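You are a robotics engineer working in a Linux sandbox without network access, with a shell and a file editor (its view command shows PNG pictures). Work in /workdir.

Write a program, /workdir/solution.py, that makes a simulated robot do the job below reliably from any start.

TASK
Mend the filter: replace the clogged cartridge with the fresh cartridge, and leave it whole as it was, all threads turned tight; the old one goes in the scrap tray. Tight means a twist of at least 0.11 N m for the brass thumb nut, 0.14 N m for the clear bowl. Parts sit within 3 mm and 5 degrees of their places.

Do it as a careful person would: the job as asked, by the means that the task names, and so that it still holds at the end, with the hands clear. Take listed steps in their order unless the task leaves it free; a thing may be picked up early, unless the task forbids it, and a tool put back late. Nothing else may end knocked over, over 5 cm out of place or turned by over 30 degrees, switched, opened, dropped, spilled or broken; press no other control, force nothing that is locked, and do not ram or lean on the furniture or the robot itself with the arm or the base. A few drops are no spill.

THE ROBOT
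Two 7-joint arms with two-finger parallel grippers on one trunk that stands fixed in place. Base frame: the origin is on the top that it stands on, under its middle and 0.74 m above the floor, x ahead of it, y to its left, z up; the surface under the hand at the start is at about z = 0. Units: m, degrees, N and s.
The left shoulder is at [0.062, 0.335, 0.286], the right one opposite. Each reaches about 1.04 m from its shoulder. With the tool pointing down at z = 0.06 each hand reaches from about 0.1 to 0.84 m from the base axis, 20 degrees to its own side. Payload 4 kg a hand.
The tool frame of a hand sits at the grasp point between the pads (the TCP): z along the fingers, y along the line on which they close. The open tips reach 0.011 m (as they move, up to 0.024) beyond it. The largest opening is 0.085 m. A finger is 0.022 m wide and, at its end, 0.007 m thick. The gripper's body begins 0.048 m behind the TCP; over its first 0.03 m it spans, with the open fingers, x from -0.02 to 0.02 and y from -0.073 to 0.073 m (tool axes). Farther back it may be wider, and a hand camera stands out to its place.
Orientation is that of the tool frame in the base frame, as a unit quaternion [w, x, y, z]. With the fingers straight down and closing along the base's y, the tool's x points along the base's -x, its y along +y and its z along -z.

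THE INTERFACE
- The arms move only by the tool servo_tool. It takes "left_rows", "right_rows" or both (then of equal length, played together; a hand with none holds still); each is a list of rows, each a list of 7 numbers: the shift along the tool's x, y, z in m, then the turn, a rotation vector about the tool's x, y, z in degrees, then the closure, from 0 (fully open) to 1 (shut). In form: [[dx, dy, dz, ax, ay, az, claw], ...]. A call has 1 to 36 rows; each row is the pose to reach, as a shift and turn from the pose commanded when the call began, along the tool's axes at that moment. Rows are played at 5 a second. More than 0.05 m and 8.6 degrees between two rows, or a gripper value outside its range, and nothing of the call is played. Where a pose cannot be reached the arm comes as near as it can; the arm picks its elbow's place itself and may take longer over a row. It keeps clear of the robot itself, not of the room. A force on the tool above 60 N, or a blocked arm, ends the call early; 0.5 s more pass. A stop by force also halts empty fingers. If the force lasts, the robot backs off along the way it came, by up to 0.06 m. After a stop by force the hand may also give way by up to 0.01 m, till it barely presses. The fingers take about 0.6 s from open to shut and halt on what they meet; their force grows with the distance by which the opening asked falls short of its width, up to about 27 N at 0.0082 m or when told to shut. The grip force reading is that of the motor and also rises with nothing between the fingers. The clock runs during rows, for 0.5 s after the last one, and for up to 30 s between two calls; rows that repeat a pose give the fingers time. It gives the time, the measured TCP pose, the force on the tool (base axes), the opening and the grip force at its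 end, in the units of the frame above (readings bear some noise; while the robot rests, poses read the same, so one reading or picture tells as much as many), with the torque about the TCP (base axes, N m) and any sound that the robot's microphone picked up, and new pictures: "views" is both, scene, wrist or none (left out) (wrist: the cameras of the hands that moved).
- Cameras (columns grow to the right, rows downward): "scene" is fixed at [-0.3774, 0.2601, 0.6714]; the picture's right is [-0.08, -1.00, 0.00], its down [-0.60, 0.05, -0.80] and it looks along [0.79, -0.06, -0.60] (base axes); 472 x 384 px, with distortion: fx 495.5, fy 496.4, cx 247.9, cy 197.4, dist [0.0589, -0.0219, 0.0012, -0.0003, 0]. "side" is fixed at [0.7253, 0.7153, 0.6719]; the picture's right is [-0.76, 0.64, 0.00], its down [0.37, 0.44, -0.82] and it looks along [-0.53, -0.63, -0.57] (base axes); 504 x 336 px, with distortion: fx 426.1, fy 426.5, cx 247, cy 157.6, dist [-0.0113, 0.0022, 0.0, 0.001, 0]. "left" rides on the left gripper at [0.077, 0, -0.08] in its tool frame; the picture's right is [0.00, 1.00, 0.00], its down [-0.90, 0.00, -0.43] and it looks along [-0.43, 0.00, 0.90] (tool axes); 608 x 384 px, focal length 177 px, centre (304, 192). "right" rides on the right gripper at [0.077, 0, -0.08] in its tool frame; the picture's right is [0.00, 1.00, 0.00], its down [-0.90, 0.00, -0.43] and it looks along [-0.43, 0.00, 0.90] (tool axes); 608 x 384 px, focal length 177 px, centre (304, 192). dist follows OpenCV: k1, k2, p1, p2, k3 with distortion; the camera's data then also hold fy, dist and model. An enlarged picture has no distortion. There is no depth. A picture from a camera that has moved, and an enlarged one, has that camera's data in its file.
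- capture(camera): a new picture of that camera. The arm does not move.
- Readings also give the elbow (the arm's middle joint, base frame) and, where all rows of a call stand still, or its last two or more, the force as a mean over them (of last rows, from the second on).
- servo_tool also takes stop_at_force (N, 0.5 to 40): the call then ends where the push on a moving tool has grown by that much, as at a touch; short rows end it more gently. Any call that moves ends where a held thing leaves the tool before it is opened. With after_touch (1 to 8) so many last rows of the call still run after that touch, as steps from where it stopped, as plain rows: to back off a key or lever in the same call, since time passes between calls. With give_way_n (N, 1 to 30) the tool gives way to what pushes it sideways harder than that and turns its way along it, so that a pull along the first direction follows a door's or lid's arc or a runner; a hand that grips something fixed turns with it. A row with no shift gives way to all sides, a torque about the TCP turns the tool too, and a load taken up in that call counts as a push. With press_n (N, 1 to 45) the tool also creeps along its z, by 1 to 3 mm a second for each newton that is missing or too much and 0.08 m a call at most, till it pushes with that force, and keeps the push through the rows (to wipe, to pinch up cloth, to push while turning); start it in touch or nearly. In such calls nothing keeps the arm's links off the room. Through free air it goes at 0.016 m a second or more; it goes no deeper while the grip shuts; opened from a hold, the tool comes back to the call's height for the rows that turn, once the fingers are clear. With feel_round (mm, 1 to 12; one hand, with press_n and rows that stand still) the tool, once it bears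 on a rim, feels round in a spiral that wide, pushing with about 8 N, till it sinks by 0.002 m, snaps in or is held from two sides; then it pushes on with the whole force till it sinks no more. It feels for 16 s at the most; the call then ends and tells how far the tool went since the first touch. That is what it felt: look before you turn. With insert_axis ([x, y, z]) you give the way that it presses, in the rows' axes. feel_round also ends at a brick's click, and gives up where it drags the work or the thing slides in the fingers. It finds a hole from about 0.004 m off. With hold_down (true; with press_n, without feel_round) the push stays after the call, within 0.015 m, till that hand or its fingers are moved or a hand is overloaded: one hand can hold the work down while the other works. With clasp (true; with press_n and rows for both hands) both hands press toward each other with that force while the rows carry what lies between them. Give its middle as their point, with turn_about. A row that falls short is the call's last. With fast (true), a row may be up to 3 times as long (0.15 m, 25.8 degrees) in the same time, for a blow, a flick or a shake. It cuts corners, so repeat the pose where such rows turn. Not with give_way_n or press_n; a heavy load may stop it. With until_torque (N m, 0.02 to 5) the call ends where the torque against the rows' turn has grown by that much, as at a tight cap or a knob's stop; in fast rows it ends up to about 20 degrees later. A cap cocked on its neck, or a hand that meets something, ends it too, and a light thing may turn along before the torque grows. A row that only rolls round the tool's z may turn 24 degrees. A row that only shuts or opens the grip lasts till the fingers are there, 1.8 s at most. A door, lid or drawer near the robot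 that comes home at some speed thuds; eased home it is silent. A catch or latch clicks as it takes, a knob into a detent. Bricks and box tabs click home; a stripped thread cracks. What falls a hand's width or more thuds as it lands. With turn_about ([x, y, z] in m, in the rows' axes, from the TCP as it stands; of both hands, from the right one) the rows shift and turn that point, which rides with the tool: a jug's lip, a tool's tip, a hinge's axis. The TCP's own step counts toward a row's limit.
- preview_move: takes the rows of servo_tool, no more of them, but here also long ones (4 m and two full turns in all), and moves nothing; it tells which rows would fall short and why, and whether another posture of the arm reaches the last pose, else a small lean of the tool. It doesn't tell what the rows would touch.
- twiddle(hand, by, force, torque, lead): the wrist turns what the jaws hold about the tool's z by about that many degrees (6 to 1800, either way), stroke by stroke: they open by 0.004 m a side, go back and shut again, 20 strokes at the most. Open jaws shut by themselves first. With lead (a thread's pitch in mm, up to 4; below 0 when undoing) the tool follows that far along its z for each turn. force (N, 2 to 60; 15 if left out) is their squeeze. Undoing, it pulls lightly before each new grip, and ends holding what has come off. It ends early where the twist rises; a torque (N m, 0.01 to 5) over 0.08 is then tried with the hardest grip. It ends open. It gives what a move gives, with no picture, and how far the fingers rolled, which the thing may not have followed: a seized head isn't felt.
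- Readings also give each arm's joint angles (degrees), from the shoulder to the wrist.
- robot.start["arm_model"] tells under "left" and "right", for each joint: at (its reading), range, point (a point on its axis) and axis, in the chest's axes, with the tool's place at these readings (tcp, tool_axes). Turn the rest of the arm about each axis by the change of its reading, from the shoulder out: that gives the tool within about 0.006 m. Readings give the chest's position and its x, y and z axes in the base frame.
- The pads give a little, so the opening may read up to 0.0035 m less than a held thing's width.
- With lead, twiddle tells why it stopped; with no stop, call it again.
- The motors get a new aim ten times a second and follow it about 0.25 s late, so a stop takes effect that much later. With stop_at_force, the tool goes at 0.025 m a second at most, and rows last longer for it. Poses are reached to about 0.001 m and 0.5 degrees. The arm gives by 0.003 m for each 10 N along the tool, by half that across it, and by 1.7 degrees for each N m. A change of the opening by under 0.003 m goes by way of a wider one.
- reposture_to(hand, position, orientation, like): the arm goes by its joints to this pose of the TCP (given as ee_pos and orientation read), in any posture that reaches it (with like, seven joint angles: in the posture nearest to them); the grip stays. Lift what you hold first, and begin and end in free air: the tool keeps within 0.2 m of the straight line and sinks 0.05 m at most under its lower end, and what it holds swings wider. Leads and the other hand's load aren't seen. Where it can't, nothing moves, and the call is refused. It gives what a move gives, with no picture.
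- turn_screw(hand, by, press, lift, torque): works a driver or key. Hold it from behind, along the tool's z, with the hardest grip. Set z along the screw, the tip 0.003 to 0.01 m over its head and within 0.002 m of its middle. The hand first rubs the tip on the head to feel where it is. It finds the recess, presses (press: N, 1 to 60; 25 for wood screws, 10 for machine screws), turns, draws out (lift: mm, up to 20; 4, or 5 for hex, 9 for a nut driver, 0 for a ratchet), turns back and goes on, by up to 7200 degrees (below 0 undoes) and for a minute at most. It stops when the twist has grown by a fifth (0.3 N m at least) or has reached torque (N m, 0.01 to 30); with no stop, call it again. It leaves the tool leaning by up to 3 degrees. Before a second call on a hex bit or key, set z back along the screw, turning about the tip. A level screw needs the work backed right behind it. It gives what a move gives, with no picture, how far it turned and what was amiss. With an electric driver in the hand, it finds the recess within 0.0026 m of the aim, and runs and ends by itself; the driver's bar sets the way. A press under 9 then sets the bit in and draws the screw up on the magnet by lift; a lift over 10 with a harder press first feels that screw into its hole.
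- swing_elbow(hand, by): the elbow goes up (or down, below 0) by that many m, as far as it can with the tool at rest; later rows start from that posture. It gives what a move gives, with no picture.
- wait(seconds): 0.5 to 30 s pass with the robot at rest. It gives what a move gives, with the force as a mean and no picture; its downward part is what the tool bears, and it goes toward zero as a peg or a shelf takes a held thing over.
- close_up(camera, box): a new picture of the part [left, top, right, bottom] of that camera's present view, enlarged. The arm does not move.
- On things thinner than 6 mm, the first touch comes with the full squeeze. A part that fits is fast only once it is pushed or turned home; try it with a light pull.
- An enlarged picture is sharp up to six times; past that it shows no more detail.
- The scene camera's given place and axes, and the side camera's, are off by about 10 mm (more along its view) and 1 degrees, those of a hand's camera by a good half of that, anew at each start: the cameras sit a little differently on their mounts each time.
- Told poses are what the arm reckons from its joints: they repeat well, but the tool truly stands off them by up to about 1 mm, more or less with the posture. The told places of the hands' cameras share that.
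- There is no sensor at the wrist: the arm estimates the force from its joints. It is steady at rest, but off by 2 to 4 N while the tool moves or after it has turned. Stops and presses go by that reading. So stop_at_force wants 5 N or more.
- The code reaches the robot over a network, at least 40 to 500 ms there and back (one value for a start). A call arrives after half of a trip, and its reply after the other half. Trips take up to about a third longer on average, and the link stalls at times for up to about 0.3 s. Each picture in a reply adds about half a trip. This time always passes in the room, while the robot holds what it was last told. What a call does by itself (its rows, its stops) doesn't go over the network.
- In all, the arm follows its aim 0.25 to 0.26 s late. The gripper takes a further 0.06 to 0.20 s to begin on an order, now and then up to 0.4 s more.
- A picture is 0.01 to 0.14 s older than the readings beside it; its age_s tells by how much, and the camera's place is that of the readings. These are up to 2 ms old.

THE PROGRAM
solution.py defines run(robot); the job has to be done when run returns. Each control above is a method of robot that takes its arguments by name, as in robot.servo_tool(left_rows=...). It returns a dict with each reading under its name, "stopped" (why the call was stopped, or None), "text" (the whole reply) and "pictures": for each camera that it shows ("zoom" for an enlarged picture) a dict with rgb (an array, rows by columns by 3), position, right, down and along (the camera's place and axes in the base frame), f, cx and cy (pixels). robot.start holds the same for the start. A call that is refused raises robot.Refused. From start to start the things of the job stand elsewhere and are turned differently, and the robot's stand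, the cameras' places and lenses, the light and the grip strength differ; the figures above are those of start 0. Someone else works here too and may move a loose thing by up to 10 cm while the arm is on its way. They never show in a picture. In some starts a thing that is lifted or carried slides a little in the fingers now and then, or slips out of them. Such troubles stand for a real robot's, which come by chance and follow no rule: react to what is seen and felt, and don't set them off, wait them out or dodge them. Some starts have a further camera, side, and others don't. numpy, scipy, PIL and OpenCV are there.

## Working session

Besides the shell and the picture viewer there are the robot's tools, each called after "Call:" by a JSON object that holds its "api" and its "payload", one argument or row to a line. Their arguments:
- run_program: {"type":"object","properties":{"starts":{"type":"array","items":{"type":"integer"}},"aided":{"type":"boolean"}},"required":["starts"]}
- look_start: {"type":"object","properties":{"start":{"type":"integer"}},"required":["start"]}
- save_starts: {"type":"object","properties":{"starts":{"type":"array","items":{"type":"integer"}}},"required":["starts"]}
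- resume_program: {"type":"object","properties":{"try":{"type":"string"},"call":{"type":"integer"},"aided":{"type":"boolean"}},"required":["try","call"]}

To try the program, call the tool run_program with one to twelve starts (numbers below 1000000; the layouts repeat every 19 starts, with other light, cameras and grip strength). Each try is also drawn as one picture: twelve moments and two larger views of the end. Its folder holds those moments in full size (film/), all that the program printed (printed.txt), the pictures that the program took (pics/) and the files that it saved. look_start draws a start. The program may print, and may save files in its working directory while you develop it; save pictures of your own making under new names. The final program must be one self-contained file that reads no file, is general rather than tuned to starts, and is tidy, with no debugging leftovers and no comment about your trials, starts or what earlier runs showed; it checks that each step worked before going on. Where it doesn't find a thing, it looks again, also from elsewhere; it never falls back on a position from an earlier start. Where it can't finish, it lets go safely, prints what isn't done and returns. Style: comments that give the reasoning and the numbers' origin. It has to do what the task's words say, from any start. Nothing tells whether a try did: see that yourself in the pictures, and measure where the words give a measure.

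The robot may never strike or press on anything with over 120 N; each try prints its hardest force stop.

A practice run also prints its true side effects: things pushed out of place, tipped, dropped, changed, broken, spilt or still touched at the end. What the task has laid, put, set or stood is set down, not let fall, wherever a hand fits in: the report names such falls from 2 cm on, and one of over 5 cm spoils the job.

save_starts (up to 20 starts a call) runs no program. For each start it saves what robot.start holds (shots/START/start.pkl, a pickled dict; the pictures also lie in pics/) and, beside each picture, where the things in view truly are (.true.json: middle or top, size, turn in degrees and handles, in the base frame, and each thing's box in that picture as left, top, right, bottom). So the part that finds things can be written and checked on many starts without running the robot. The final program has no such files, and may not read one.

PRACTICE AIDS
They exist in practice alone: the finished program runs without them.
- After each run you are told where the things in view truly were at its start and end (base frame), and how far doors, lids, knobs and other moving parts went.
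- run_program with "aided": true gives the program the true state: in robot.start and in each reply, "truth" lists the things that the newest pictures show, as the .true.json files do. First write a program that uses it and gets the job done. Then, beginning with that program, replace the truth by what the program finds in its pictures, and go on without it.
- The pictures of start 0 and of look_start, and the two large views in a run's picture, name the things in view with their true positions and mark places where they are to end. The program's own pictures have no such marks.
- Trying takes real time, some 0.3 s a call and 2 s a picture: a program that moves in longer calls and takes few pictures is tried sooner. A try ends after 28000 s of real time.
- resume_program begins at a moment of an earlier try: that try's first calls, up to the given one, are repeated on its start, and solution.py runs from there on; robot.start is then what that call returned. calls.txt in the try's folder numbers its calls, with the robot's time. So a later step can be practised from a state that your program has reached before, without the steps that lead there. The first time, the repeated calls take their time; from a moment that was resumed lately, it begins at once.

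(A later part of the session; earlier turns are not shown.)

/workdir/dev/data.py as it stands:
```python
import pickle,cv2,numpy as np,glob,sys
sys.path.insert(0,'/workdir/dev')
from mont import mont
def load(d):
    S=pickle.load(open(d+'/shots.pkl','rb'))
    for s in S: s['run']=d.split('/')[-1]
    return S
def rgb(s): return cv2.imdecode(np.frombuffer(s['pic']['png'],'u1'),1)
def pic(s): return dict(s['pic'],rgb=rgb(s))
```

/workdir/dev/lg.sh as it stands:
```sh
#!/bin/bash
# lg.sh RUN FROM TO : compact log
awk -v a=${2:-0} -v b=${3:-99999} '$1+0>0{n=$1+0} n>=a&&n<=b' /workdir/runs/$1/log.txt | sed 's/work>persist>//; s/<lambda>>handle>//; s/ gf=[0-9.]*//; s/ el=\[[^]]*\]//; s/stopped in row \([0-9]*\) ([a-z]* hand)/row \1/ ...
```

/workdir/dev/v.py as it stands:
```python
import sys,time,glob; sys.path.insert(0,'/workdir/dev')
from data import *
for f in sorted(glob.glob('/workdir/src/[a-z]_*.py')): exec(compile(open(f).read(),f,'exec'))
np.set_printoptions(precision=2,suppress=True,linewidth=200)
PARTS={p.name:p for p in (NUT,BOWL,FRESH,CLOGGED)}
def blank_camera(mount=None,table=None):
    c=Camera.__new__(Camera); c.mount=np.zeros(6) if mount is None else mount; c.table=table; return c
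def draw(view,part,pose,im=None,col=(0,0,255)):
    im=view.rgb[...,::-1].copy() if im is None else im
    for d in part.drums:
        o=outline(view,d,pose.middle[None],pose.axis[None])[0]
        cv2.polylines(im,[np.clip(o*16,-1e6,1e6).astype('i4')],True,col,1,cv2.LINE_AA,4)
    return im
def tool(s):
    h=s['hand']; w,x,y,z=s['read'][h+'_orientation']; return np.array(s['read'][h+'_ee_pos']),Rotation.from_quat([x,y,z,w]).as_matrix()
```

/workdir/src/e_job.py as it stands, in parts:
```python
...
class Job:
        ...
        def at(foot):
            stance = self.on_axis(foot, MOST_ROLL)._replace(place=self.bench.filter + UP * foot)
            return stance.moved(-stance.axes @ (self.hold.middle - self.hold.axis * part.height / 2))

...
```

```bash
cd /workdir; for s in 5 4 14 3; do echo "=== $s"; n=$(grep -n -m1 -E 'blocked|fell short' runs/014_start$s/log.txt | cut -d: -f1); sed -n "$((n-12)),$((n+4))p" runs/014_start$s/log.txt | sed 's/work>persist>//; s/<lambda>>handle>//; s/ gf=[0-9.]*//; s/, / /g' | cut -c1-260; done
```

```text
=== 5
129 find>inspect>circle>travel>move 8  t=301.6 p=[0.2539 -0.1743 0.3393] hd=30 tilt=0.4 F=[1.2 -2.5 -1.5] o=0.0851 q=[-12 -11 -40 107 -7 81 4] el=[-0.02 -0.32 0.7] 
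130 find>inspect>close_up close_up  
131 find>inspect>circle>choose>can_follow preview_move  every row is in reach
132 find>inspect>circle>travel>move 13  t=306.8 p=[0.1549 0.0743 0.3396] hd=120 tilt=0.4 F=[2.2 -2.5 -0.2] o=0.0851 q=[35 26 -65 82 24 87 21] el=[0.21 -0.23 0.67] 
133 find>inspect>circle>travel>raise_elbow swing_elbow {'by': 0.3} t=309.3 p=[0.1549 0.0743 0.3404] hd=120 tilt=0.5 F=[0.5 -1.7 -0.8] o=0.0851 q=[56 17 -28 83 8 83 36] el=[0.13 -0.24 0.69] right hand out of reach approached as far as the arm can: row 1
134 find>inspect>close_up close_up  
   FIT inspect brass thumb nut 0.77 at [0.2592 0.0234 0.0071] ax [ 0.01 -0.01 -1.  ] moved [-0.8  0.9 -0.9] ERR [ 1.2  1.4 -0.9] tilt 180
   FIT inspect brass thumb nut 0.72 at [0.2592 0.0233 0.0033] ax [-0.02  0.01  1.  ] moved [-0.8  0.8 -4.7] ERR [ 1.2  1.3 -4.7] tilt 180
   FIT inspect brass thumb nut 0.33 at [0.2591 0.0251 0.0079] ax [ 0.1  -0.88 -0.47] moved [-0.9  0.1 -5.1] ERR [ 1.1  3.1 -0.1] tilt 180
   FIT inspect brass thumb nut 0.31 at [0.2593 0.0223 0.0062] ax [-0.06  0.87  0.49] moved [-0.7 -0.2 -6.8] ERR [ 1.3  0.3 -1.8] tilt 180
   FIT inspect brass thumb nut 0.72 at [0.2591 0.0234 0.0034] ax [0.02 0.02 1.  ] moved [ 1.6 -1.6 -9.6] ERR [ 1.1  1.4 -4.6] tilt 180
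135 pick_up>plan_grasp>choose>can_follow preview_move  every row is in reach
136 pick_up>travel>move 17  t=320.2 p=[0.2795 -0.0062 0.0735] hd=122 tilt=47.2 F=[2.3 -1.2 -2.3] o=0.0851 q=[-18 65 -60 122 14 21 86] el=[0.42 -0.45 0.47] the right upper arm leant on something up to 44 N | hardest press of base trunk or arm so far: 31 N | sto
## take off the brass thumb nut: the hand was stopped on its way (stopped in row 17 (right hand): the arm was blocked (upper arm on something outside); the commanded pose is now the measured one)
137 pick_up>plan_grasp>choose>can_follow preview_move  every row is in reach
138 pick_up>travel>move 3  t=322.4 p=[0.2832 -0.0111 0.0752] hd=122 tilt=48.5 F=[2.6 -1.2 -3.0] o=0.0851 q=[-19 66 -61 121 14 23 87] el=[0.42 -0.47 0.46] the right upper arm leant on something up to 24 N | hardest press of base trunk or arm so far: 31 N | stop
## take off the brass thumb nut: the hand was stopped on its way (stopped in row 2 (right hand): the arm was blocked (upper arm on something outside); the commanded pose is now the measured one)
=== 4
   FIT check_hold clogged cartridge 0.57 at [0.4065 0.2423 0.0886] ax [0.   0.01 1.  ] moved [ 1.9 -2.5 -1.7] ERR [ 0.5 -0.7 -2.4] tilt 1
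144 put_in_tray>touch_down 10 {'stop_at_force': 10} t=262.1 p=[0.4047 0.2485 0.0677] hd=105 tilt=0.2 F=[-0.5 0.6 0.6] o=0.034 q=[45 71 -51 44 48 79 27] el=[0.34 -0.06 0.43] 
145 put_in_tray>touch_down 12 {'stop_at_force': 6} t=264.9 p=[0.405 0.2491 0.0544] hd=106 tilt=0.2 F=[-0.7 -0.6 0.3] o=0.034 q=[45 72 -50 45 48 78 27] el=[0.35 -0.06 0.42] stopped in row 11 (right hand): TOUCH
146 put_in_tray>picture capture  taken
147 put_in_tray>let_go>release>open_to 1  t=266.4 p=[0.4043 0.2482 0.0544] hd=106 tilt=0.2 F=[-0.8 0.3 0.1] o=0.0516 q=[45 71 -50 45 48 78 27] el=[0.35 -0.06 0.42] 
148 put_in_tray>let_go>move 4  t=267.9 p=[0.4053 0.2481 0.1081] hd=106 tilt=0.1 F=[-0.4 -1.9 0.3] o=0.0516 q=[46 68 -50 41 46 84 29] el=[0.34 -0.06 0.45] 
149 put_in_tray>rise>move 2  t=268.9 p=[0.4046 0.2486 0.1599] hd=106 tilt=0.2 F=[-0.6 -0.9 -0.8] o=0.0516 q=[47 66 -50 35 44 90 32] el=[0.32 -0.06 0.47] 
150 put_in_tray>picture capture  taken
151 pick_up>plan_grasp>choose>can_follow preview_move  right hand would fall short: row 9 10 11 12 13 14 15 16 (row 9: the arm would meet the robot's body; short by 0.016 m and 2.0 degrees; another posture of the arm reaches the last pose)
152 pick_up>plan_grasp>choose>can_follow preview_move  right hand would fall short: row 10 11 12 13 14 15 16 17 (row 10: the arm would meet the robot's body; short by 0.047 m and 6.0 degrees; another posture of the arm reaches the last pose)
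153 pick_up>plan_grasp>choose>can_follow preview_move  right hand would fall short: row 9 10 11 12 13 14 15 16 17 (row 9: the arm would meet the robot's body; short by 0.017 m and 2.0 degrees; another posture of the arm reaches the last pose)
154 pick_up>plan_grasp>choose>can_follow preview_move  every row is in reach
155 pick_up>travel>move 18  t=273.4 p=[0.2083 0.1013 0.1367] hd=156 tilt=29.4 F=[-3.0 1.1 -0.4] o=0.0516 q=[12 65 -80 99 41 59 59] el=[0.43 -0.26 0.47] the right upper arm leant on something up to 89 N | hardest press of base trunk or arm so far: 86 N | stops 
## put the fresh cartridge on the filter: the hand was stopped on its way (stopped in row 13 (right hand): the arm was blocked (upper arm on something outside); the commanded pose is now the measured one)
156 pick_up>plan_grasp>choose>can_follow preview_move  right hand would fall short: row 6 7 8 9 10 11 (row 6: the arm would meet the robot's body; short by 0.041 m and 16.0 degrees; another posture of the arm reaches the last pose)
157 pick_up>plan_grasp>choose>can_follow preview_move  right hand would fall short: row 6 7 8 9 10 11 12 (row 6: the arm would meet the robot's body; short by 0.027 m and 10.0 degrees; another posture of the arm reaches the last pose)
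158 pick_up>plan_grasp>choose>can_follow preview_move  right hand would fall short: row 6 7 8 9 10 11 12 13 (row 6: the arm would meet the robot's body; short by 0.03 m and 9.0 degrees; another posture of the arm reaches the last pose)
=== 14
182 find>rise>move 4  t=315.2 p=[0.0947 -0.0838 0.201] hd=30 tilt=14.5 F=[0.1 0.2 -1.7] o=0.0848 q=[21 17 -59 120 3 60 -53] el=[0.17 -0.3 0.69] 
183 find>circle>choose>can_follow preview_move  every row is in reach
184 find>circle>travel>move 9  t=317.9 p=[0.1955 -0.0324 0.3387] hd=60 tilt=0.5 F=[0.2 1.4 -1.7] o=0.0848 q=[5 10 -68 96 8 80 -15] el=[0.13 -0.33 0.7] 
185 find>circle>travel>raise_elbow swing_elbow {'by': 0.3} t=318.8 p=[0.1953 -0.0324 0.3386] hd=60 tilt=0.5 F=[0.7 1.3 -1.1] o=0.0848 q=[6 10 -68 96 8 80 -15] el=[0.13 -0.33 0.7] right hand out of reach approached as far as the arm can: row 1
186 find>picture capture  taken
187 find>circle>choose>can_follow preview_move  every row is in reach
188 find>circle>travel>move 9  t=321.5 p=[-0.0053 -0.0341 0.3396] hd=120 tilt=0.2 F=[1.1 2.2 0.3] o=0.0848 q=[23 10 -90 100 10 80 6] el=[0.13 -0.32 0.7] 
189 find>circle>travel>raise_elbow swing_elbow {'by': 0.3} t=322.4 p=[-0.0054 -0.0337 0.3398] hd=120 tilt=0.1 F=[0.5 1.3 0.8] o=0.0848 q=[22 10 -90 100 10 80 6] el=[0.13 -0.32 0.7] right hand out of reach approached as far as the arm can: row 1
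190 find>picture capture  taken
191 find>circle>choose>can_follow preview_move  right hand would fall short: row 5 (row 5: the arm would meet the robot's body; short by 0.013 m and 5.0 degrees; another posture of the arm reaches the last pose)
192 find>circle>choose>can_follow preview_move  right hand would fall short: row 5 (row 5: the arm would meet the robot's body; short by 0.025 m and 3.0 degrees; no clear posture reaches the last pose from here; it does with the tool turned by [-13.0 7.0 0.0] 
193 find>circle>choose>can_follow preview_move  every row is in reach
194 find>circle>travel>move 18  t=327.0 p=[0.0867 -0.1688 0.3407] hd=36 tilt=0.4 F=[0.1 1.7 -0.8] o=0.0848 q=[-32 29 -143 115 18 89 -78] el=[0.22 -0.45 0.65] the right forearm leant on something up to 46 N | hardest press of base trunk or arm so far: 41 N | st
## put the fresh cartridge on the filter: the hand was stopped on its way (stopped in row 14 (right hand): the arm was blocked (forearm on something outside); the commanded pose is now the measured one)
195 find>open_to 1  t=327.8 p=[0.0866 -0.1688 0.3406] hd=36 tilt=0.4 F=[0.3 1.7 -0.8] o=0.0848 q=[-32 29 -143 115 17 89 -78] el=[0.22 -0.45 0.65] hardest press of base trunk or arm so far: 41 N | stops so far: 1
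196 find>rise>move 1  t=328.6 p=[0.0866 -0.1688 0.3406] hd=36 tilt=0.4 F=[0.3 1.6 -0.8] o=0.0848 q=[-32 29 -143 115 17 89 -78] el=[0.22 -0.45 0.65] hardest press of base trunk or arm so far: 41 N | stops so far: 1
197 find>circle>choose>can_follow preview_move  every row is in reach
=== 3
317 pick_up>open_to 1  t=579.8 p=[0.0899 0.2242 0.1428] hd=-44 tilt=5.4 F=[1.0 1.8 1.7] o=0.0711 q=[92 39 13 82 -15 57 -119] el=[0.06 -0.06 0.61] 
318 pick_up>confirm>close_up close_up  
   FIT confirm clear bowl 0.38 at [0.0832 0.2282 0.0417] ax [ 0.03 -0.    1.  ] moved [ 1.6 -1.9  0. ] ERR [ 1.2 -0.8  0.7] tilt 0
319 pick_up>creep>move 7 {'stop_at_force': 10} t=582.0 p=[0.0873 0.2239 0.1121] hd=-47 tilt=5.0 F=[-1.9 -0.2 1.2] o=0.0711 q=[92 42 13 84 -16 53 -121] el=[0.05 -0.05 0.6] 
320 pick_up>confirm>close_up close_up  
   FIT confirm clear bowl 0.41 at [0.0824 0.2293 0.0417] ax [ 0.03 -0.    1.  ] moved [-0.8  1.   0. ] ERR [0.4 0.3 0.7] tilt 0
321 pick_up>creep>move 10 {'stop_at_force': 10} t=584.9 p=[0.0828 0.2288 0.0635] hd=-47 tilt=4.8 F=[0.9 0.1 -0.7] o=0.0711 q=[93 46 12 85 -17 47 -120] el=[0.05 -0.03 0.58] 
322 pick_up>settle>move 1  t=585.6 p=[0.0837 0.228 0.0626] hd=-47 tilt=4.9 F=[0.8 0.6 -0.8] o=0.0711 q=[93 46 12 86 -17 47 -120] el=[0.05 -0.03 0.58] 
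323 pick_up>settle>move 1  t=586.4 p=[0.0829 0.2288 0.0638] hd=-47 tilt=5.0 F=[1.5 0.4 -1.7] o=0.0711 q=[92 46 12 85 -17 48 -120] el=[0.05 -0.02 0.58] 
324 pick_up>settle>move 1  t=587.2 p=[0.0843 0.2284 0.0635] hd=-47 tilt=5.0 F=[-0.1 0.2 -1.5] o=0.0711 q=[92 46 12 85 -17 47 -120] el=[0.05 -0.03 0.57] 
325 pick_up>grip>open_to 1  t=588.9 p=[0.0839 0.2288 0.0638] hd=-47 tilt=5.0 F=[0.6 0.3 1.0] o=0.0536 q=[92 46 12 85 -17 48 -120] el=[0.05 -0.03 0.58] 
326 screw_on>lower_onto_filter>travel>move 18  t=590.2 p=[0.0839 0.2281 0.1072] hd=-47 tilt=5.0 F=[0.9 0.6 -3.0] o=0.0536 q=[93 43 13 83 -16 53 -121] el=[0.05 -0.04 0.59] right hand out of reach approached as far as the arm can: row 3 (row 3: the arm would mee
## screw the clear bowl tight: the arm fell short of its aim
327 put_aside>plan_spot>choose>can_follow preview_move  every row is in reach
328 put_aside>travel>move 17  t=591.6 p=[0.084 0.2281 0.1069] hd=-47 tilt=5.0 F=[0.7 0.6 -2.6] o=0.0536 q=[93 43 13 83 -16 53 -121] el=[0.05 -0.04 0.59] right hand out of reach approached as far as the arm can: row 1 (row 1: the arm would meet the other arm; s
## screw the clear bowl tight: the arm fell short of its aim
329 put_aside>plan_spot>choose>can_follow preview_move  every row is in reach
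```

View /workdir/runs/014_start5/film.png

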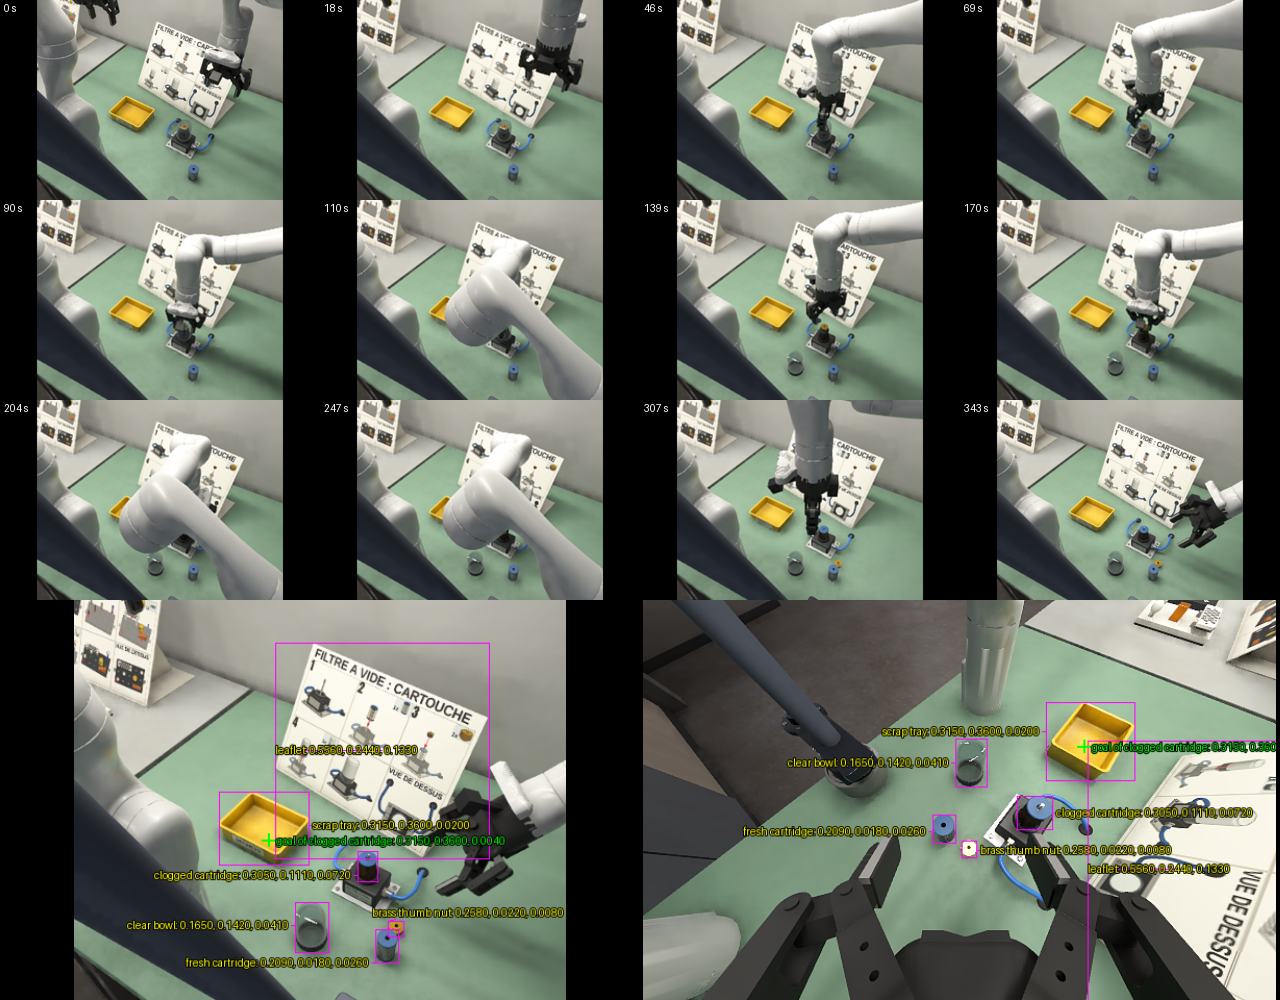

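```bash
cd /workdir; cat > dev/t_ik.py <<'E'
from v import *
import re
st=pickle.load(open('shots/0/start.pkl','rb')); print(st['arm_model'])
for s in (5,9): print(pickle.load(open(f'shots/{s}/start.pkl','rb'))['arm_model']['right'])
E
python3 dev/t_ik.py
```

```text
{'left': {'at': [22.75, 13.58, 54.92, 81.14, -11.09, 90.86, -148.78], 'range': [[-175.0, 175.0], [-126.0, 126.0], [-175.0, 175.0], [2.0, 145.0], [-175.0, 175.0], [-117.0, 117.0], [-175.0, 175.0]], 'point': [[0.06, 0.33, -0.1283], [0.0621, 0.335, 0.0], [0.1101, 0.3217, 0.2045], [0.1589, 0.2973, 0.4078], [0.3404, 0.4, 0.41], [0.4311, 0.4547, 0.4117], [0.4314, 0.4547, 0.2443]], 'axis': [[0.0, 0.0, -1.0], [0.3867, 0.9222, 0.0], [0.2166, -0.0908, 0.972], [-0.5114, 0.8376, 0.1922], [0.855, 0.5183, 0.0164], [-0.5184, 0.8552, -0.0002], [0.0013, 0.0006, -1.0]], 'slides': [False, False, False, False, False, False, False], 'tcp': [0.4316, 0.4548, 0.1022], 'tool_axes': [[-1.0, -0.0001, -0.0013], [-0.0001, 1.0, 0.0006], [0.0013, 0.0006, -1.0]]}, 'right': {'at': [48.06, 20.53, 2.06, 72.22, -0.68, 87.26, 133.87], 'range': [[-175.0, 175.0], [-126.0, 126.0], [-175.0, 175.0], [2.0, 145.0], [-175.0, 175.0], [-117.0, 117.0], [-175.0, 175.0]], 'point': [[0.06, -0.33, -0.1283], [0.064, -0.3336, 0.0], [0.118, -0.283, 0.1971], [0.1627, -0.2237, 0.394], [0.3025, -0.0692, 0.384], [0.3757, 0.0071, 0.379], [0.3757, 0.0072, 0.2115]], 'axis': [[0.0, 0.0, 1.0], [-0.7439, 0.6683, 0.0], [-0.2343, -0.2608, -0.9365], [-0.7209, 0.6929, -0.0126], [-0.6926, -0.7198, 0.0476], [-0.7206, 0.6933, -0.0008], [-0.0007, 0.0004, 1.0]], 'slides': [False, False, False, False, False, False, False], 'tcp': [0.3758, 0.0071, 0.0695], 'tool_axes': [[-1.0, 0.0005, -0.0007], [0.0005, 1.0, -0.0004], [0.0007, -0.0004, -1.0]]}}
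{'at': [47.95, 24.25, -0.85, 80.06, 0.39, 75.65, 131.16], 'range': [[-175.0, 175.0], [-126.0, 126.0], [-175.0, 175.0], [2.0, 145.0], [-175.0, 175.0], [-117.0, 117.0], [-175.0, 175.0]], 'point': [[0.06, -0.33, -0.1283], [0.064, -0.3336, 0.0], [0.1266, -0.2737, 0.1919], [0.1797, -0.2054, 0.3837], [0.3079, -0.0492, 0.3322], [0.3754, 0.0282, 0.3061], [0.3754, 0.0283, 0.1386]], 'axis': [[0.0, 0.0, 1.0], [-0.7425, 0.6698, 0.0], [-0.2751, -0.3049, -0.9118], [-0.7515, 0.6597, 0.0061], [-0.6381, -0.7292, 0.2471], [-0.7526, 0.6585, -0.0005], [-0.0009, -0.0002, 1.0]], 'slides': [False, False, False, False, False, False, False], 'tcp': [0.3755, 0.0284, -0.0034], 'tool_axes': [[-1.0, 0.0005, -0.0009], [0.0005, 1.0, 0.0002], [0.0009, 0.0002, -1.0]]}
{'at': [107.2, -44.34, 67.88, 103.98, 40.55, 94.72, 137.2], 'range': [[-175.0, 175.0], [-126.0, 126.0], [-175.0, 175.0], [2.0, 145.0], [-175.0, 175.0], [-117.0, 117.0], [-175.0, 175.0]], 'point': [[0.06, -0.33, -0.1283], [0.0651, -0.3284, 0.0], [0.1147, -0.467, 0.1505], [0.1546, -0.6041, 0.3051], [0.3036, -0.4597, 0.3264], [0.3809, -0.3879, 0.3352], [0.3809, -0.3878, 0.1677]], 'axis': [[0.0, 0.0, 1.0], [-0.9553, -0.2957, 0.0], [-0.2067, 0.6677, -0.7152], [-0.5557, 0.5215, 0.6475], [-0.7315, -0.6768, -0.0826], [-0.6791, 0.734, -0.0005], [-0.0005, 0.0002, 1.0]], 'slides': [False, False, False, False, False, False, False], 'tcp': [0.381, -0.3878, 0.0257], 'tool_axes': [[-1.0, 0.0004, -0.0005], [0.0004, 1.0, -0.0002], [0.0005, -0.0002, -1.0]]}
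```

```bash
cd /workdir; W=230 dev/lg.sh 014_start7 150 185; grep -E '^(326|328) ' runs/014_start3/log.txt | cut -c200-700
```

```text
150 pick_up>plan_grasp>choose>can_follow preview_move every row is in reach
151 pick_up>travel>move 16 t=259.0 p=[0.1052 0.0893 0.1013] hd=-170 tilt=44.8 F=[2.8 -1.7 1.6] o=0.052 
152 pick_up>travel>raise_elbow swing_elbow {'by': 0.3} t=262.3 p=[0.1051 0.0897 0.1009] hd=-169 tilt=44.9 F=[2.4 -0.8 0.3] o=0.052 right hand out of reach approached as far as the arm can: row 1
153 pick_up>open_to 1 t=263.3 p=[0.1052 0.0898 0.1009] hd=-169 tilt=44.9 F=[2.3 -0.8 0.3] o=0.0432 
154 pick_up>confirm>close_up close_up 
 FIT confirm fresh 0.73 at [0.0368 0.0801 0.026 ] ax [0. 0. 1.] moved [-3.2 0.1 0. ] ERR [-0.2 -0.9 0. ] tilt 0
155 pick_up>creep>move 10 {'stop_at_force': 10} t=266.1 p=[0.0703 0.0867 0.0713] hd=-170 tilt=44.8 F=[0.0 -0.6 1.3] o=0.0432 
156 pick_up>confirm>close_up close_up 
 FIT confirm fresh 0.60 at [0.0366 0.08 0.026 ] ax [0. 0. 1.] moved [-0.2 -0.2 0. ] ERR [-0.4 -1. 0. ] tilt 0
157 pick_up>creep>move 8 {'stop_at_force': 10} t=268.6 p=[0.0448 0.0806 0.0463] hd=-170 tilt=44.8 F=[-0.9 -0.1 -1.0] o=0.0432 
158 pick_up>settle>move 1 t=269.4 p=[0.0455 0.0815 0.0468] hd=-170 tilt=45.5 F=[-0.7 -0.5 -0.8] o=0.0432 
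159 pick_up>settle>move 1 t=270.1 p=[0.0446 0.0818 0.0469] hd=-170 tilt=44.7 F=[0.4 0.1 0.2] o=0.0432 
160 pick_up>settle>move 1 t=270.9 p=[0.0457 0.0814 0.0458] hd=-170 tilt=44.9 F=[1.1 -0.2 -0.7] o=0.0432 
161 pick_up>grip>open_to 1 t=272.0 p=[0.0456 0.0815 0.0457] hd=-170 tilt=44.9 F=[1.1 0.0 -0.6] o=0.0335 
## put the fresh on the filter: it needs a squarer grip
162 put_aside>plan_spot>choose>can_follow preview_move every row is in reach
163 put_aside>travel>move 17 t=276.6 p=[0.1292 -0.0524 0.1056] hd=-160 tilt=45.1 F=[0.5 -0.2 -0.5] o=0.0335 
164 put_aside>check_hold>close_up close_up 
 FIT check_hold fresh 0.64 at [ 0.1154 -0.0574 0.0898] ax [0.23 0.08 0.97] moved [-5.1 -1.9 3.8] ERR [-5.6 -2.4 3.8] tilt 1
 FIT check_hold fresh 0.64 at [ 0.1154 -0.0574 0.0898] ax [0.23 0.08 0.97] moved [-5.1 -1.9 3.9] ERR [-5.6 -2.4 3.8] tilt 1
165 put_aside>touch_down 10 {'stop_at_force': 10} t=279.6 p=[0.1301 -0.0508 0.0572] hd=-160 tilt=31.0 F=[-0.8 -0.4 0.6] o=0.0335 
166 put_aside>touch_down 13 {'stop_at_force': 6} t=281.4 p=[0.1303 -0.0505 0.0504] hd=-160 tilt=31.0 F=[0.5 0.2 0.3] o=0.0335 row 6: TOUCH
## put the fresh on the filter: it did not come to rest on the table
167 put_aside>plan_spot>choose>can_follow preview_move every row is in reach
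168 put_aside>travel>move 18 t=286.1 p=[0.182 0.2095 0.1247] hd=124 tilt=31.0 F=[-1.4 0.9 -1.1] o=0.0335 
169 put_aside>travel>move 5 t=287.7 p=[0.1968 0.2951 0.1062] hd=100 tilt=31.0 F=[-1.9 0.9 -2.5] o=0.0335 
170 put_aside>check_hold>close_up close_up 
 FIT check_hold fresh 0.56 at [0.1943 0.3045 0.0871] ax [-0. -0. 1.] moved [-0.8 -0.9 -0.2] ERR [-2.7 5.5 2.1] tilt 14
 FIT check_hold fresh 0.56 at [0.1943 0.3045 0.0872] ax [-0. -0. 1.] moved [-0.8 -0.8 -0.1] ERR [-2.7 5.5 2.2] tilt 14
171 put_aside>touch_down 10 {'stop_at_force': 10} t=290.7 p=[0.1971 0.2943 0.0564] hd=100 tilt=31.2 F=[0.6 1.4 0.7] o=0.0335 
172 put_aside>touch_down 12 {'stop_at_force': 6} t=292.5 p=[0.1971 0.2946 0.0503] hd=100 tilt=31.2 F=[-1.2 -1.0 0.3] o=0.0335 row 6: TOUCH
## put the fresh on the filter: it did not come to rest on the table
173 put_aside>plan_spot>choose>can_follow preview_move every row is in reach
174 put_aside>travel>move 9 t=295.5 p=[0.2979 0.3256 0.1054] hd=81 tilt=31.1 F=[-2.0 -0.6 0.2] o=0.0335 
175 put_aside>check_hold>close_up close_up 
 FIT check_hold fresh 0.58 at [0.2985 0.335 0.0864] ax [-0. -0. 1.] moved [-1.2 -0.9 -0.1] ERR [-0.5 6. 2.4] tilt 14
 FIT check_hold fresh 0.58 at [0.2985 0.335 0.0864] ax [-0. -0. 1.] moved [-1.2 -0.9 -0.2] ERR [-0.5 6. 2.4] tilt 14
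176 put_aside>touch_down 10 {'stop_at_force': 10} t=298.4 p=[0.2992 0.3251 0.0568] hd=80 tilt=30.8 F=[-0.9 0.1 -0.6] o=0.0335 
177 put_aside>touch_down 12 {'stop_at_force': 6} t=300.4 p=[0.2984 0.3254 0.0505] hd=80 tilt=30.8 F=[1.0 0.1 0.6] o=0.0335 row 7: TOUCH
## put the fresh on the filter: it did not come to rest on the table
178 put_aside>plan_spot>choose>can_follow preview_move every row is in reach
179 put_aside>travel>move 17 t=304.8 p=[0.531 0.1834 0.1064] hd=20 tilt=31.0 F=[-0.2 0.5 -2.0] o=0.0335 
180 put_aside>check_hold>close_up close_up 
 FIT check_hold fresh 0.61 at [0.5394 0.187 0.0873] ax [-0. -0. 1.] moved [-0.3 0.4 -0. ] ERR [4.4 2. 2.3] tilt 14
 FIT check_hold fresh 0.61 at [0.5394 0.187 0.0874] ax [-0. -0. 1.] moved [-0.3 0.4 -0. ] ERR [4.4 2. 2.4] tilt 14
181 put_aside>touch_down 10 {'stop_at_force': 10} t=308.0 p=[0.5319 0.1819 0.0565] hd=20 tilt=31.0 F=[-0.1 0.0 1.2] o=0.0335 
182 put_aside>touch_down 12 {'stop_at_force': 6} t=310.0 p=[0.5318 0.1812 0.0504] hd=20 tilt=31.0 F=[0.2 -0.5 -0.6] o=0.0335 row 7: TOUCH
## put the fresh on the filter: it did not come to rest on the table
183 put_aside>plan_spot>choose>can_follow preview_move every row is in reach
184 put_aside>travel>move 13 t=313.8 p=[0.3524 0.1195 0.1055] hd=40 tilt=30.7 F=[0.7 -1.0 -0.7] o=0.0335 
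185 put_aside>check_hold>close_up close_up 
 FIT check_hold fresh 0.50 at [0.3588 0.1256 0.0864] ax [0. 0. 1.] moved [-0.6 0.2 -0. ] ERR [3.8 3.6 2.4] tilt 14
 FIT check_hold fresh 0.49 at [0.3589 0.1256 0.0878] ax [0.02 0.01 1. ] moved [-0.5 0.2 1.4] ERR [3.9 3.6 3.8] tilt 14
=[0.05, -0.04, 0.59] right hand out of reach, approached as far as the arm can: row 3 (row 3: the arm would meet the other arm; short by 0.015 m and 0.0 degrees)
9] right hand out of reach, approached as far as the arm can: row 1 (row 1: the arm would meet the other arm; short by 0.019 m and 0.0 degrees)
```

```bash
cd /workdir; grep -h -A1 'check_hold>close_up' runs/01[34]_*/log.txt | grep FIT | python3 -c "
import sys,re,numpy as np
for l in sys.stdin:
    m=re.search(r'check_hold (.*?) (\d\.\d\d) at.*ax \[(.*?)\] moved \[(.*?)\] ERR \[(.*?)\] tilt (\S+)',l)
    f=lambda s:np.array(s.split(),float)
    print(m[1][:7],m[2],'true-believed',np.round(f(m[4])-f(m[5]),1),'tilt',m[6],'fiterr',f(m[5]),'ax',f(m[3]))
" | sort | awk '{print}' | cut -c1-130
```

```text
brass t 0.57 true-believed [0.6 0.4 0. ] tilt 90 fiterr [-0.7 -0.8  1.9] ax [ 0.17  0.98 -0.12]
brass t 0.59 true-believed [-0.1 -0.4 -0.3] tilt 0 fiterr [-0.4  0.6  0.6] ax [-0.03 -0.03  1.  ]
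brass t 0.61 true-believed [ 0.6  0.6 -0.1] tilt 0 fiterr [0.3 0.3 1.2] ax [-0.02 -0.03  1.  ]
brass t 0.61 true-believed [ 1.3  2.3 -0.5] tilt 0 fiterr [-1.  -0.4  1.2] ax [-0.01 -0.02  1.  ]
brass t 0.61 true-believed [ 1.4 -0.5 -2.4] tilt 8 fiterr [-0.5  0.2  0.4] ax [-0.11  0.09  0.99]
brass t 0.62 true-believed [-0.9  0.  -0.3] tilt 0 fiterr [ 0.1 -1.1  0.2] ax [-0.01 -0.01  1.  ]
brass t 0.64 true-believed [ 0.  -1.5  0.4] tilt 0 fiterr [-0.1  0.6  0.8] ax [ 0.   -0.04  1.  ]
brass t 0.64 true-believed [ 0.2  2.6 -0.4] tilt 0 fiterr [-0.3  0.3  0.4] ax [ 0.   -0.01  1.  ]
brass t 0.64 true-believed [ 0.9  0.6 -0.4] tilt 0 fiterr [-0.2  1.1  1.1] ax [-0.01 -0.02  1.  ]
brass t 0.64 true-believed [-0.5  0.2  0. ] tilt 1 fiterr [0.8 0.3 1. ] ax [ 0. -0.  1.]
brass t 0.64 true-believed [0.7 1.7 1.3] tilt 1 fiterr [-0.7 -0.6  0.8] ax [-0.01 -0.02  1.  ]
brass t 0.66 true-believed [0.  0.3 0.1] tilt 1 fiterr [ 0.3 -0.6 -0.6] ax [-0.01 -0.02  1.  ]
brass t 0.66 true-believed [0.  0.5 0.8] tilt 0 fiterr [0.1 0.8 0.6] ax [ 0. -0.  1.]
brass t 0.67 true-believed [-0.1  0.2 -0.2] tilt 0 fiterr [0.5 0.6 1. ] ax [-0.   -0.03  1.  ]
brass t 0.68 true-believed [ 0.8  1.1 -0.3] tilt 1 fiterr [0.1 0.3 0.2] ax [-0.02 -0.01  1.  ]
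brass t 0.69 true-believed [ 0.4 -0.4  0.8] tilt 0 fiterr [-0.   0.1 -0.1] ax [-0.   -0.01  1.  ]
brass t 0.69 true-believed [0.1 0.2 0.3] tilt 1 fiterr [ 0.1 -0.3  0.4] ax [0.01 0.01 1.  ]
brass t 0.70 true-believed [-0.4  0.3 -0.4] tilt 1 fiterr [0.3 0.  0.8] ax [-0.01 -0.01  1.  ]
brass t 0.70 true-believed [-1.9  0.1 -0.3] tilt 1 fiterr [ 0.4 -0.8 -0.2] ax [0.01 0.   1.  ]
brass t 0.71 true-believed [ 0.  -0.1 -0.1] tilt 1 fiterr [-0.1 -0.3 -0.1] ax [-0.02 -0.    1.  ]
brass t 0.71 true-believed [-0.2 -0.6 -0.6] tilt 1 fiterr [-0.1 -0.1 -0.3] ax [-0.    0.01  1.  ]
brass t 0.71 true-believed [-0.2 -0.6 -0.7] tilt 0 fiterr [ 0.4  0.3 -1.4] ax [-0.01 -0.01  1.  ]
brass t 0.73 true-believed [-0.4  0.7 -3.2] tilt 1 fiterr [ 0.2  0.4 -0.3] ax [ 0.01 -0.    1.  ]
brass t 0.75 true-believed [ 0.3  1.2 -0.4] tilt 1 fiterr [ 0.6 -0.7 -0.3] ax [-0.03 -0.    1.  ]
brass t 0.76 true-believed [-0.2  0.  -0.2] tilt 0 fiterr [-0.4  0.5  0.9] ax [ 0.01 -0.    1.  ]
brass t 0.77 true-believed [ 0.6  0.  -5.6] tilt 178 fiterr [0.3 0.6 0.6] ax [ 0.02  0.04 -1.  ]
brass t 0.79 true-believed [ 0.8 -0.2  0.3] tilt 1 fiterr [ 1.4  1.1 -1. ] ax [-0. -0.  1.]
brass t 0.79 true-believed [0.8 0.2 0.3] tilt 1 fiterr [ 0.4  0.4 -0.3] ax [-0. -0.  1.]
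brass t 0.82 true-believed [1.3 0.9 0.2] tilt 1 fiterr [-1.2 -0.5  0.3] ax [ 0. -0.  1.]
clear b 0.44 true-believed [ 0.1 -0.1 -0.2] tilt 0 fiterr [-2.9 -0.7  2.9] ax [-0.05 -0.03  1.  ]
clear b 0.44 true-believed [-3.2 -0.4  0.1] tilt 0 fiterr [ 0.1 -1.3 -3. ] ax [-0.09 -0.02  1.  ]
clear b 0.47 true-believed [-0.2  0.   0.4] tilt 0 fiterr [-3.7 -1.5 -2.2] ax [-0.13 -0.07  0.99]
clear b 0.47 true-believed [-0.2  0.1 -0.2] tilt 1 fiterr [-2.3 -0.6  4.2] ax [-0.04 -0.01  1.  ]
clear b 0.51 true-believed [-2.9 -1.1  0.7] tilt 0 fiterr [ 2.9  0.8 -0.6] ax [0.03 0.01 1.  ]
clear b 0.52 true-believed [-0.8  1.4  0.7] tilt 0 fiterr [ 1.1 -1.   1.5] ax [-0.01 -0.01  1.  ]
clear b 0.53 true-believed [-0.1  0.2  0. ] tilt 0 fiterr [0.3 0.8 3.3] ax [0.01 0.02 1.  ]
clear b 0.53 true-believed [-0.2  0.3 -0.2] tilt 0 fiterr [-3.  -1.3  2.6] ax [-0.07 -0.03  1.  ]
clear b 0.57 true-believed [ 0.9  1.4 -0.4] tilt 0 fiterr [ 0.2 -0.1  2.2] ax [0.01 0.01 1.  ]
clear b 0.61 true-believed [-0.1 -0.7 -0.1] tilt 0 fiterr [-1.6 -0.2  2.7] ax [-0.03 -0.02  1.  ]
clear b 0.65 true-believed [-0.3 -0.2 -0.3] tilt 1 fiterr [0.5 0.2 2.2] ax [-0.    0.01  1.  ]
clear b 0.66 true-believed [0.3 0.3 0.6] tilt 0 fiterr [-0.1 -0.8  3. ] ax [ 0. -0.  1.]
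clear b 0.67 true-believed [ 0.   2.  -1.9] tilt 0 fiterr [0.8 1.5 2.2] ax [0.   0.01 1.  ]
clear b 0.71 true-believed [0.4 0.7 0.3] tilt 0 fiterr [-0.3  2.3  3.1] ax [-0.    0.01  1.  ]
clear b 0.73 true-believed [ 0.6 -0.9  1. ] tilt 1 fiterr [-0.4 -1.2  0.2] ax [-0.   -0.05  1.  ]
clear b 0.73 true-believed [-0.3  1.1 -0.5] tilt 1 fiterr [0.5 0.4 2.6] ax [0.01 0.02 1.  ]
clear b 0.76 true-believed [-0.3  1.  -0.1] tilt 0 fiterr [0.4 0.9 3. ] ax [ 0. -0.  1.]
clear b 0.78 true-believed [-0.5  0.4  0.7] tilt 1 fiterr [-0.3 -0.1  0.8] ax [0.   0.02 1.  ]
clear b 0.78 true-believed [0.5 1.7 0.2] tilt 1 fiterr [-0.3  1.6  1. ] ax [0.01 0.06 1.  ]
clear b 0.78 true-believed [1.7 1.6 0.3] tilt 1 fiterr [-1.4  0.8  3.3] ax [0.01 0.02 1.  ]
clear b 0.81 true-believed [-1.2 -0.6 -0.1] tilt 0 fiterr [ 0.2 -0.3  2.8] ax [0. 0. 1.]
clear b 0.84 true-believed [0.1 0.2 0.5] tilt 0 fiterr [-1.   0.3  2.1] ax [0. 0. 1.]
clear b 0.87 true-believed [ 0.  -0.4 -0.3] tilt 1 fiterr [0.4 1.7 2.8] ax [-0. -0.  1.]
clear b 0.93 true-believed [ 0.6 -0.2 -0.5] tilt 1 fiterr [-0.   0.7  1.6] ax [-0.   -0.01  1.  ]
clogged 0.35 true-believed [-1.6 -0.9  0.2] tilt 10 fiterr [3.4 2.6 2.5] ax [-0.2  -0.11  0.97]
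clogged 0.35 true-believed [0.3 0.1 0.1] tilt 0 fiterr [-1.1  3.4  1.4] ax [ 0.03 -0.06  1.  ]
clogged 0.38 true-believed [ 0.2 -0.8 -0.2] tilt 0 fiterr [-1.3  4.5  2.1] ax [ 0.01 -0.06  1.  ]
clogged 0.38 true-believed [ 1.4 -1.9  0.7] tilt 1 fiterr [-0.7  3.4  0.6] ax [ 0.02 -0.05  1.  ]
clogged 0.39 true-believed [-0.7  0.7  1.1] tilt 10 fiterr [2.6 0.2 1.6] ax [-0.2  -0.11  0.97]
clogged 0.40 true-believed [-0.2 -0.6  0.3] tilt 0 fiterr [-1.   2.8  0.8] ax [ 0.02 -0.05  1.  ]
clogged 0.40 true-believed [0.3 0.9 0.7] tilt 0 fiterr [1.7 0.5 1.1] ax [-0.04 -0.03  1.  ]
clogged 0.50 true-believed [ 1.8 -1.4  0.9] tilt 0 fiterr [ 0.4 -0.4 -1.3] ax [0.01 0.01 1.  ]
clogged 0.53 true-believed [ 0.5 -0.3 -0.7] tilt 10 fiterr [-1.   0.9 -0.7] ax [ 0.17 -0.09  0.98]
clogged 0.53 true-believed [-0.6  0.8 -0.7] tilt 10 fiterr [-1.3  0.3 -1.2] ax [ 0.16 -0.09  0.98]
clogged 0.55 true-believed [ 0.1 -0.4 -0.2] tilt 0 fiterr [-1.  -0.6 -0.8] ax [-0.01  0.01  1.  ]
clogged 0.55 true-believed [-0.9 -1.6  0.5] tilt 0 fiterr [-0.3  0.8 -0.7] ax [0.01 0.01 1.  ]
clogged 0.56 true-believed [ 0.6 -0.4 -0.9] tilt 0 fiterr [-2.4 -0.3 -0.5] ax [0.01 0.01 1.  ]
fresh c 0.34 true-believed [1.3 1.4 0.6] tilt 0 fiterr [-3.2 -1.1  1.1] ax [0.05 0.02 1.  ]
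fresh c 0.47 true-believed [-0.3  0.8 -0.4] tilt 0 fiterr [ 0.3 -0.6 -0.9] ax [-0.01 -0.    1.  ]
fresh c 0.47 true-believed [0.8 0.5 0.3] tilt 0 fiterr [-0.1  0.  -2. ] ax [0.01 0.   1.  ]
fresh c 0.49 true-believed [ 0.   0.3 -0.3] tilt 1 fiterr [ 0.2  0.3 -0.3] ax [0.01 0.   1.  ]
fresh c 0.49 true-believed [ 1.1  0.7 -0.1] tilt 0 fiterr [-1.4 -0.7  0. ] ax [-0.  0.  1.]
fresh c 0.50 true-believed [-0.8  0.1  0.2] tilt 0 fiterr [ 0.9 -0.3 -2.4] ax [-0.01  0.    1.  ]
fresh c 0.50 true-believed [-4.4 -3.4 -2.4] tilt 14 fiterr [3.8 3.6 2.4] ax [0. 0. 1.]
fresh c 0.52 true-believed [-5.5 -1.5 -2. ] tilt 14 fiterr [5.2 1.5 3.7] ax [0.02 0.01 1.  ]
fresh c 0.52 true-believed [-5.9  2.  -2.5] tilt 14 fiterr [ 5.4 -1.9  3.2] ax [ 0.02 -0.01  1.  ]
fresh c 0.53 true-believed [ 1.1 -0.4 -0.6] tilt 0 fiterr [ 1.4  1.3 -1.5] ax [-0.01 -0.    1.  ]
fresh c 0.53 true-believed [-1.2 -0.5  0.4] tilt 1 fiterr [2.5 0.6 1.6] ax [-0.03  0.02  1.  ]
fresh c 0.54 true-believed [ 3.5 -4.9 -2.1] tilt 14 fiterr [-4.3  5.   1.5] ax [ 0. -0.  1.]
fresh c 0.54 true-believed [0.1 0.4 0.3] tilt 1 fiterr [ 0.8  0.  -1.4] ax [-0.01 -0.    1.  ]
fresh c 0.55 true-believed [ 0.8 -0.1 -0.3] tilt 0 fiterr [-0.1  1.  -0. ] ax [-0.01 -0.    1.  ]
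fresh c 0.56 true-believed [ 1.9 -6.4 -2.3] tilt 14 fiterr [-2.7  5.5  2.1] ax [-0. -0.  1.]
fresh c 0.58 true-believed [ 5.4 -1.4 -2.6] tilt 14 fiterr [-6.4  1.2  2.4] ax [-0.01  0.    1.  ]
fresh c 0.58 true-believed [-0.2 -1.1  0.2] tilt 0 fiterr [ 0.1  0.1 -1.6] ax [-0.   -0.01  1.  ]
fresh c 0.58 true-believed [-0.7 -6.9 -2.5] tilt 14 fiterr [-0.5  6.   2.4] ax [-0. -0.  1.]
fresh c 0.59 true-believed [-0.3  0.2 -0.3] tilt 0 fiterr [0.  0.5 0.3] ax [-0.01 -0.    1.  ]
fresh c 0.59 true-believed [-2.6 -5.  -3.3] tilt 14 fiterr [1.8 5.6 2.9] ax [ 0. -0.  1.]
fresh c 0.61 true-believed [-4.7 -1.6 -2.3] tilt 14 fiterr [4.4 2.  2.3] ax [-0. -0.  1.]
fresh c 0.64 true-believed [0.5 0.5 0. ] tilt 1 fiterr [-5.6 -2.4  3.8] ax [0.23 0.08 0.97]
fresh c 0.71 true-believed [-0.5  0.5  0. ] tilt 0 fiterr [-0.3 -1.  -1.1] ax [-0.    0.01  1.  ]
fresh c 0.71 true-believed [-0.9 -1.6  0.1] tilt 0 fiterr [ 0.2  0.7 -0.4] ax [-0.  0.  1.]
fresh c 0.74 true-believed [-0.8 -0.2  0. ] tilt 0 fiterr [ 0.1 -0.1 -0.3] ax [0.01 0.   1.  ]
```

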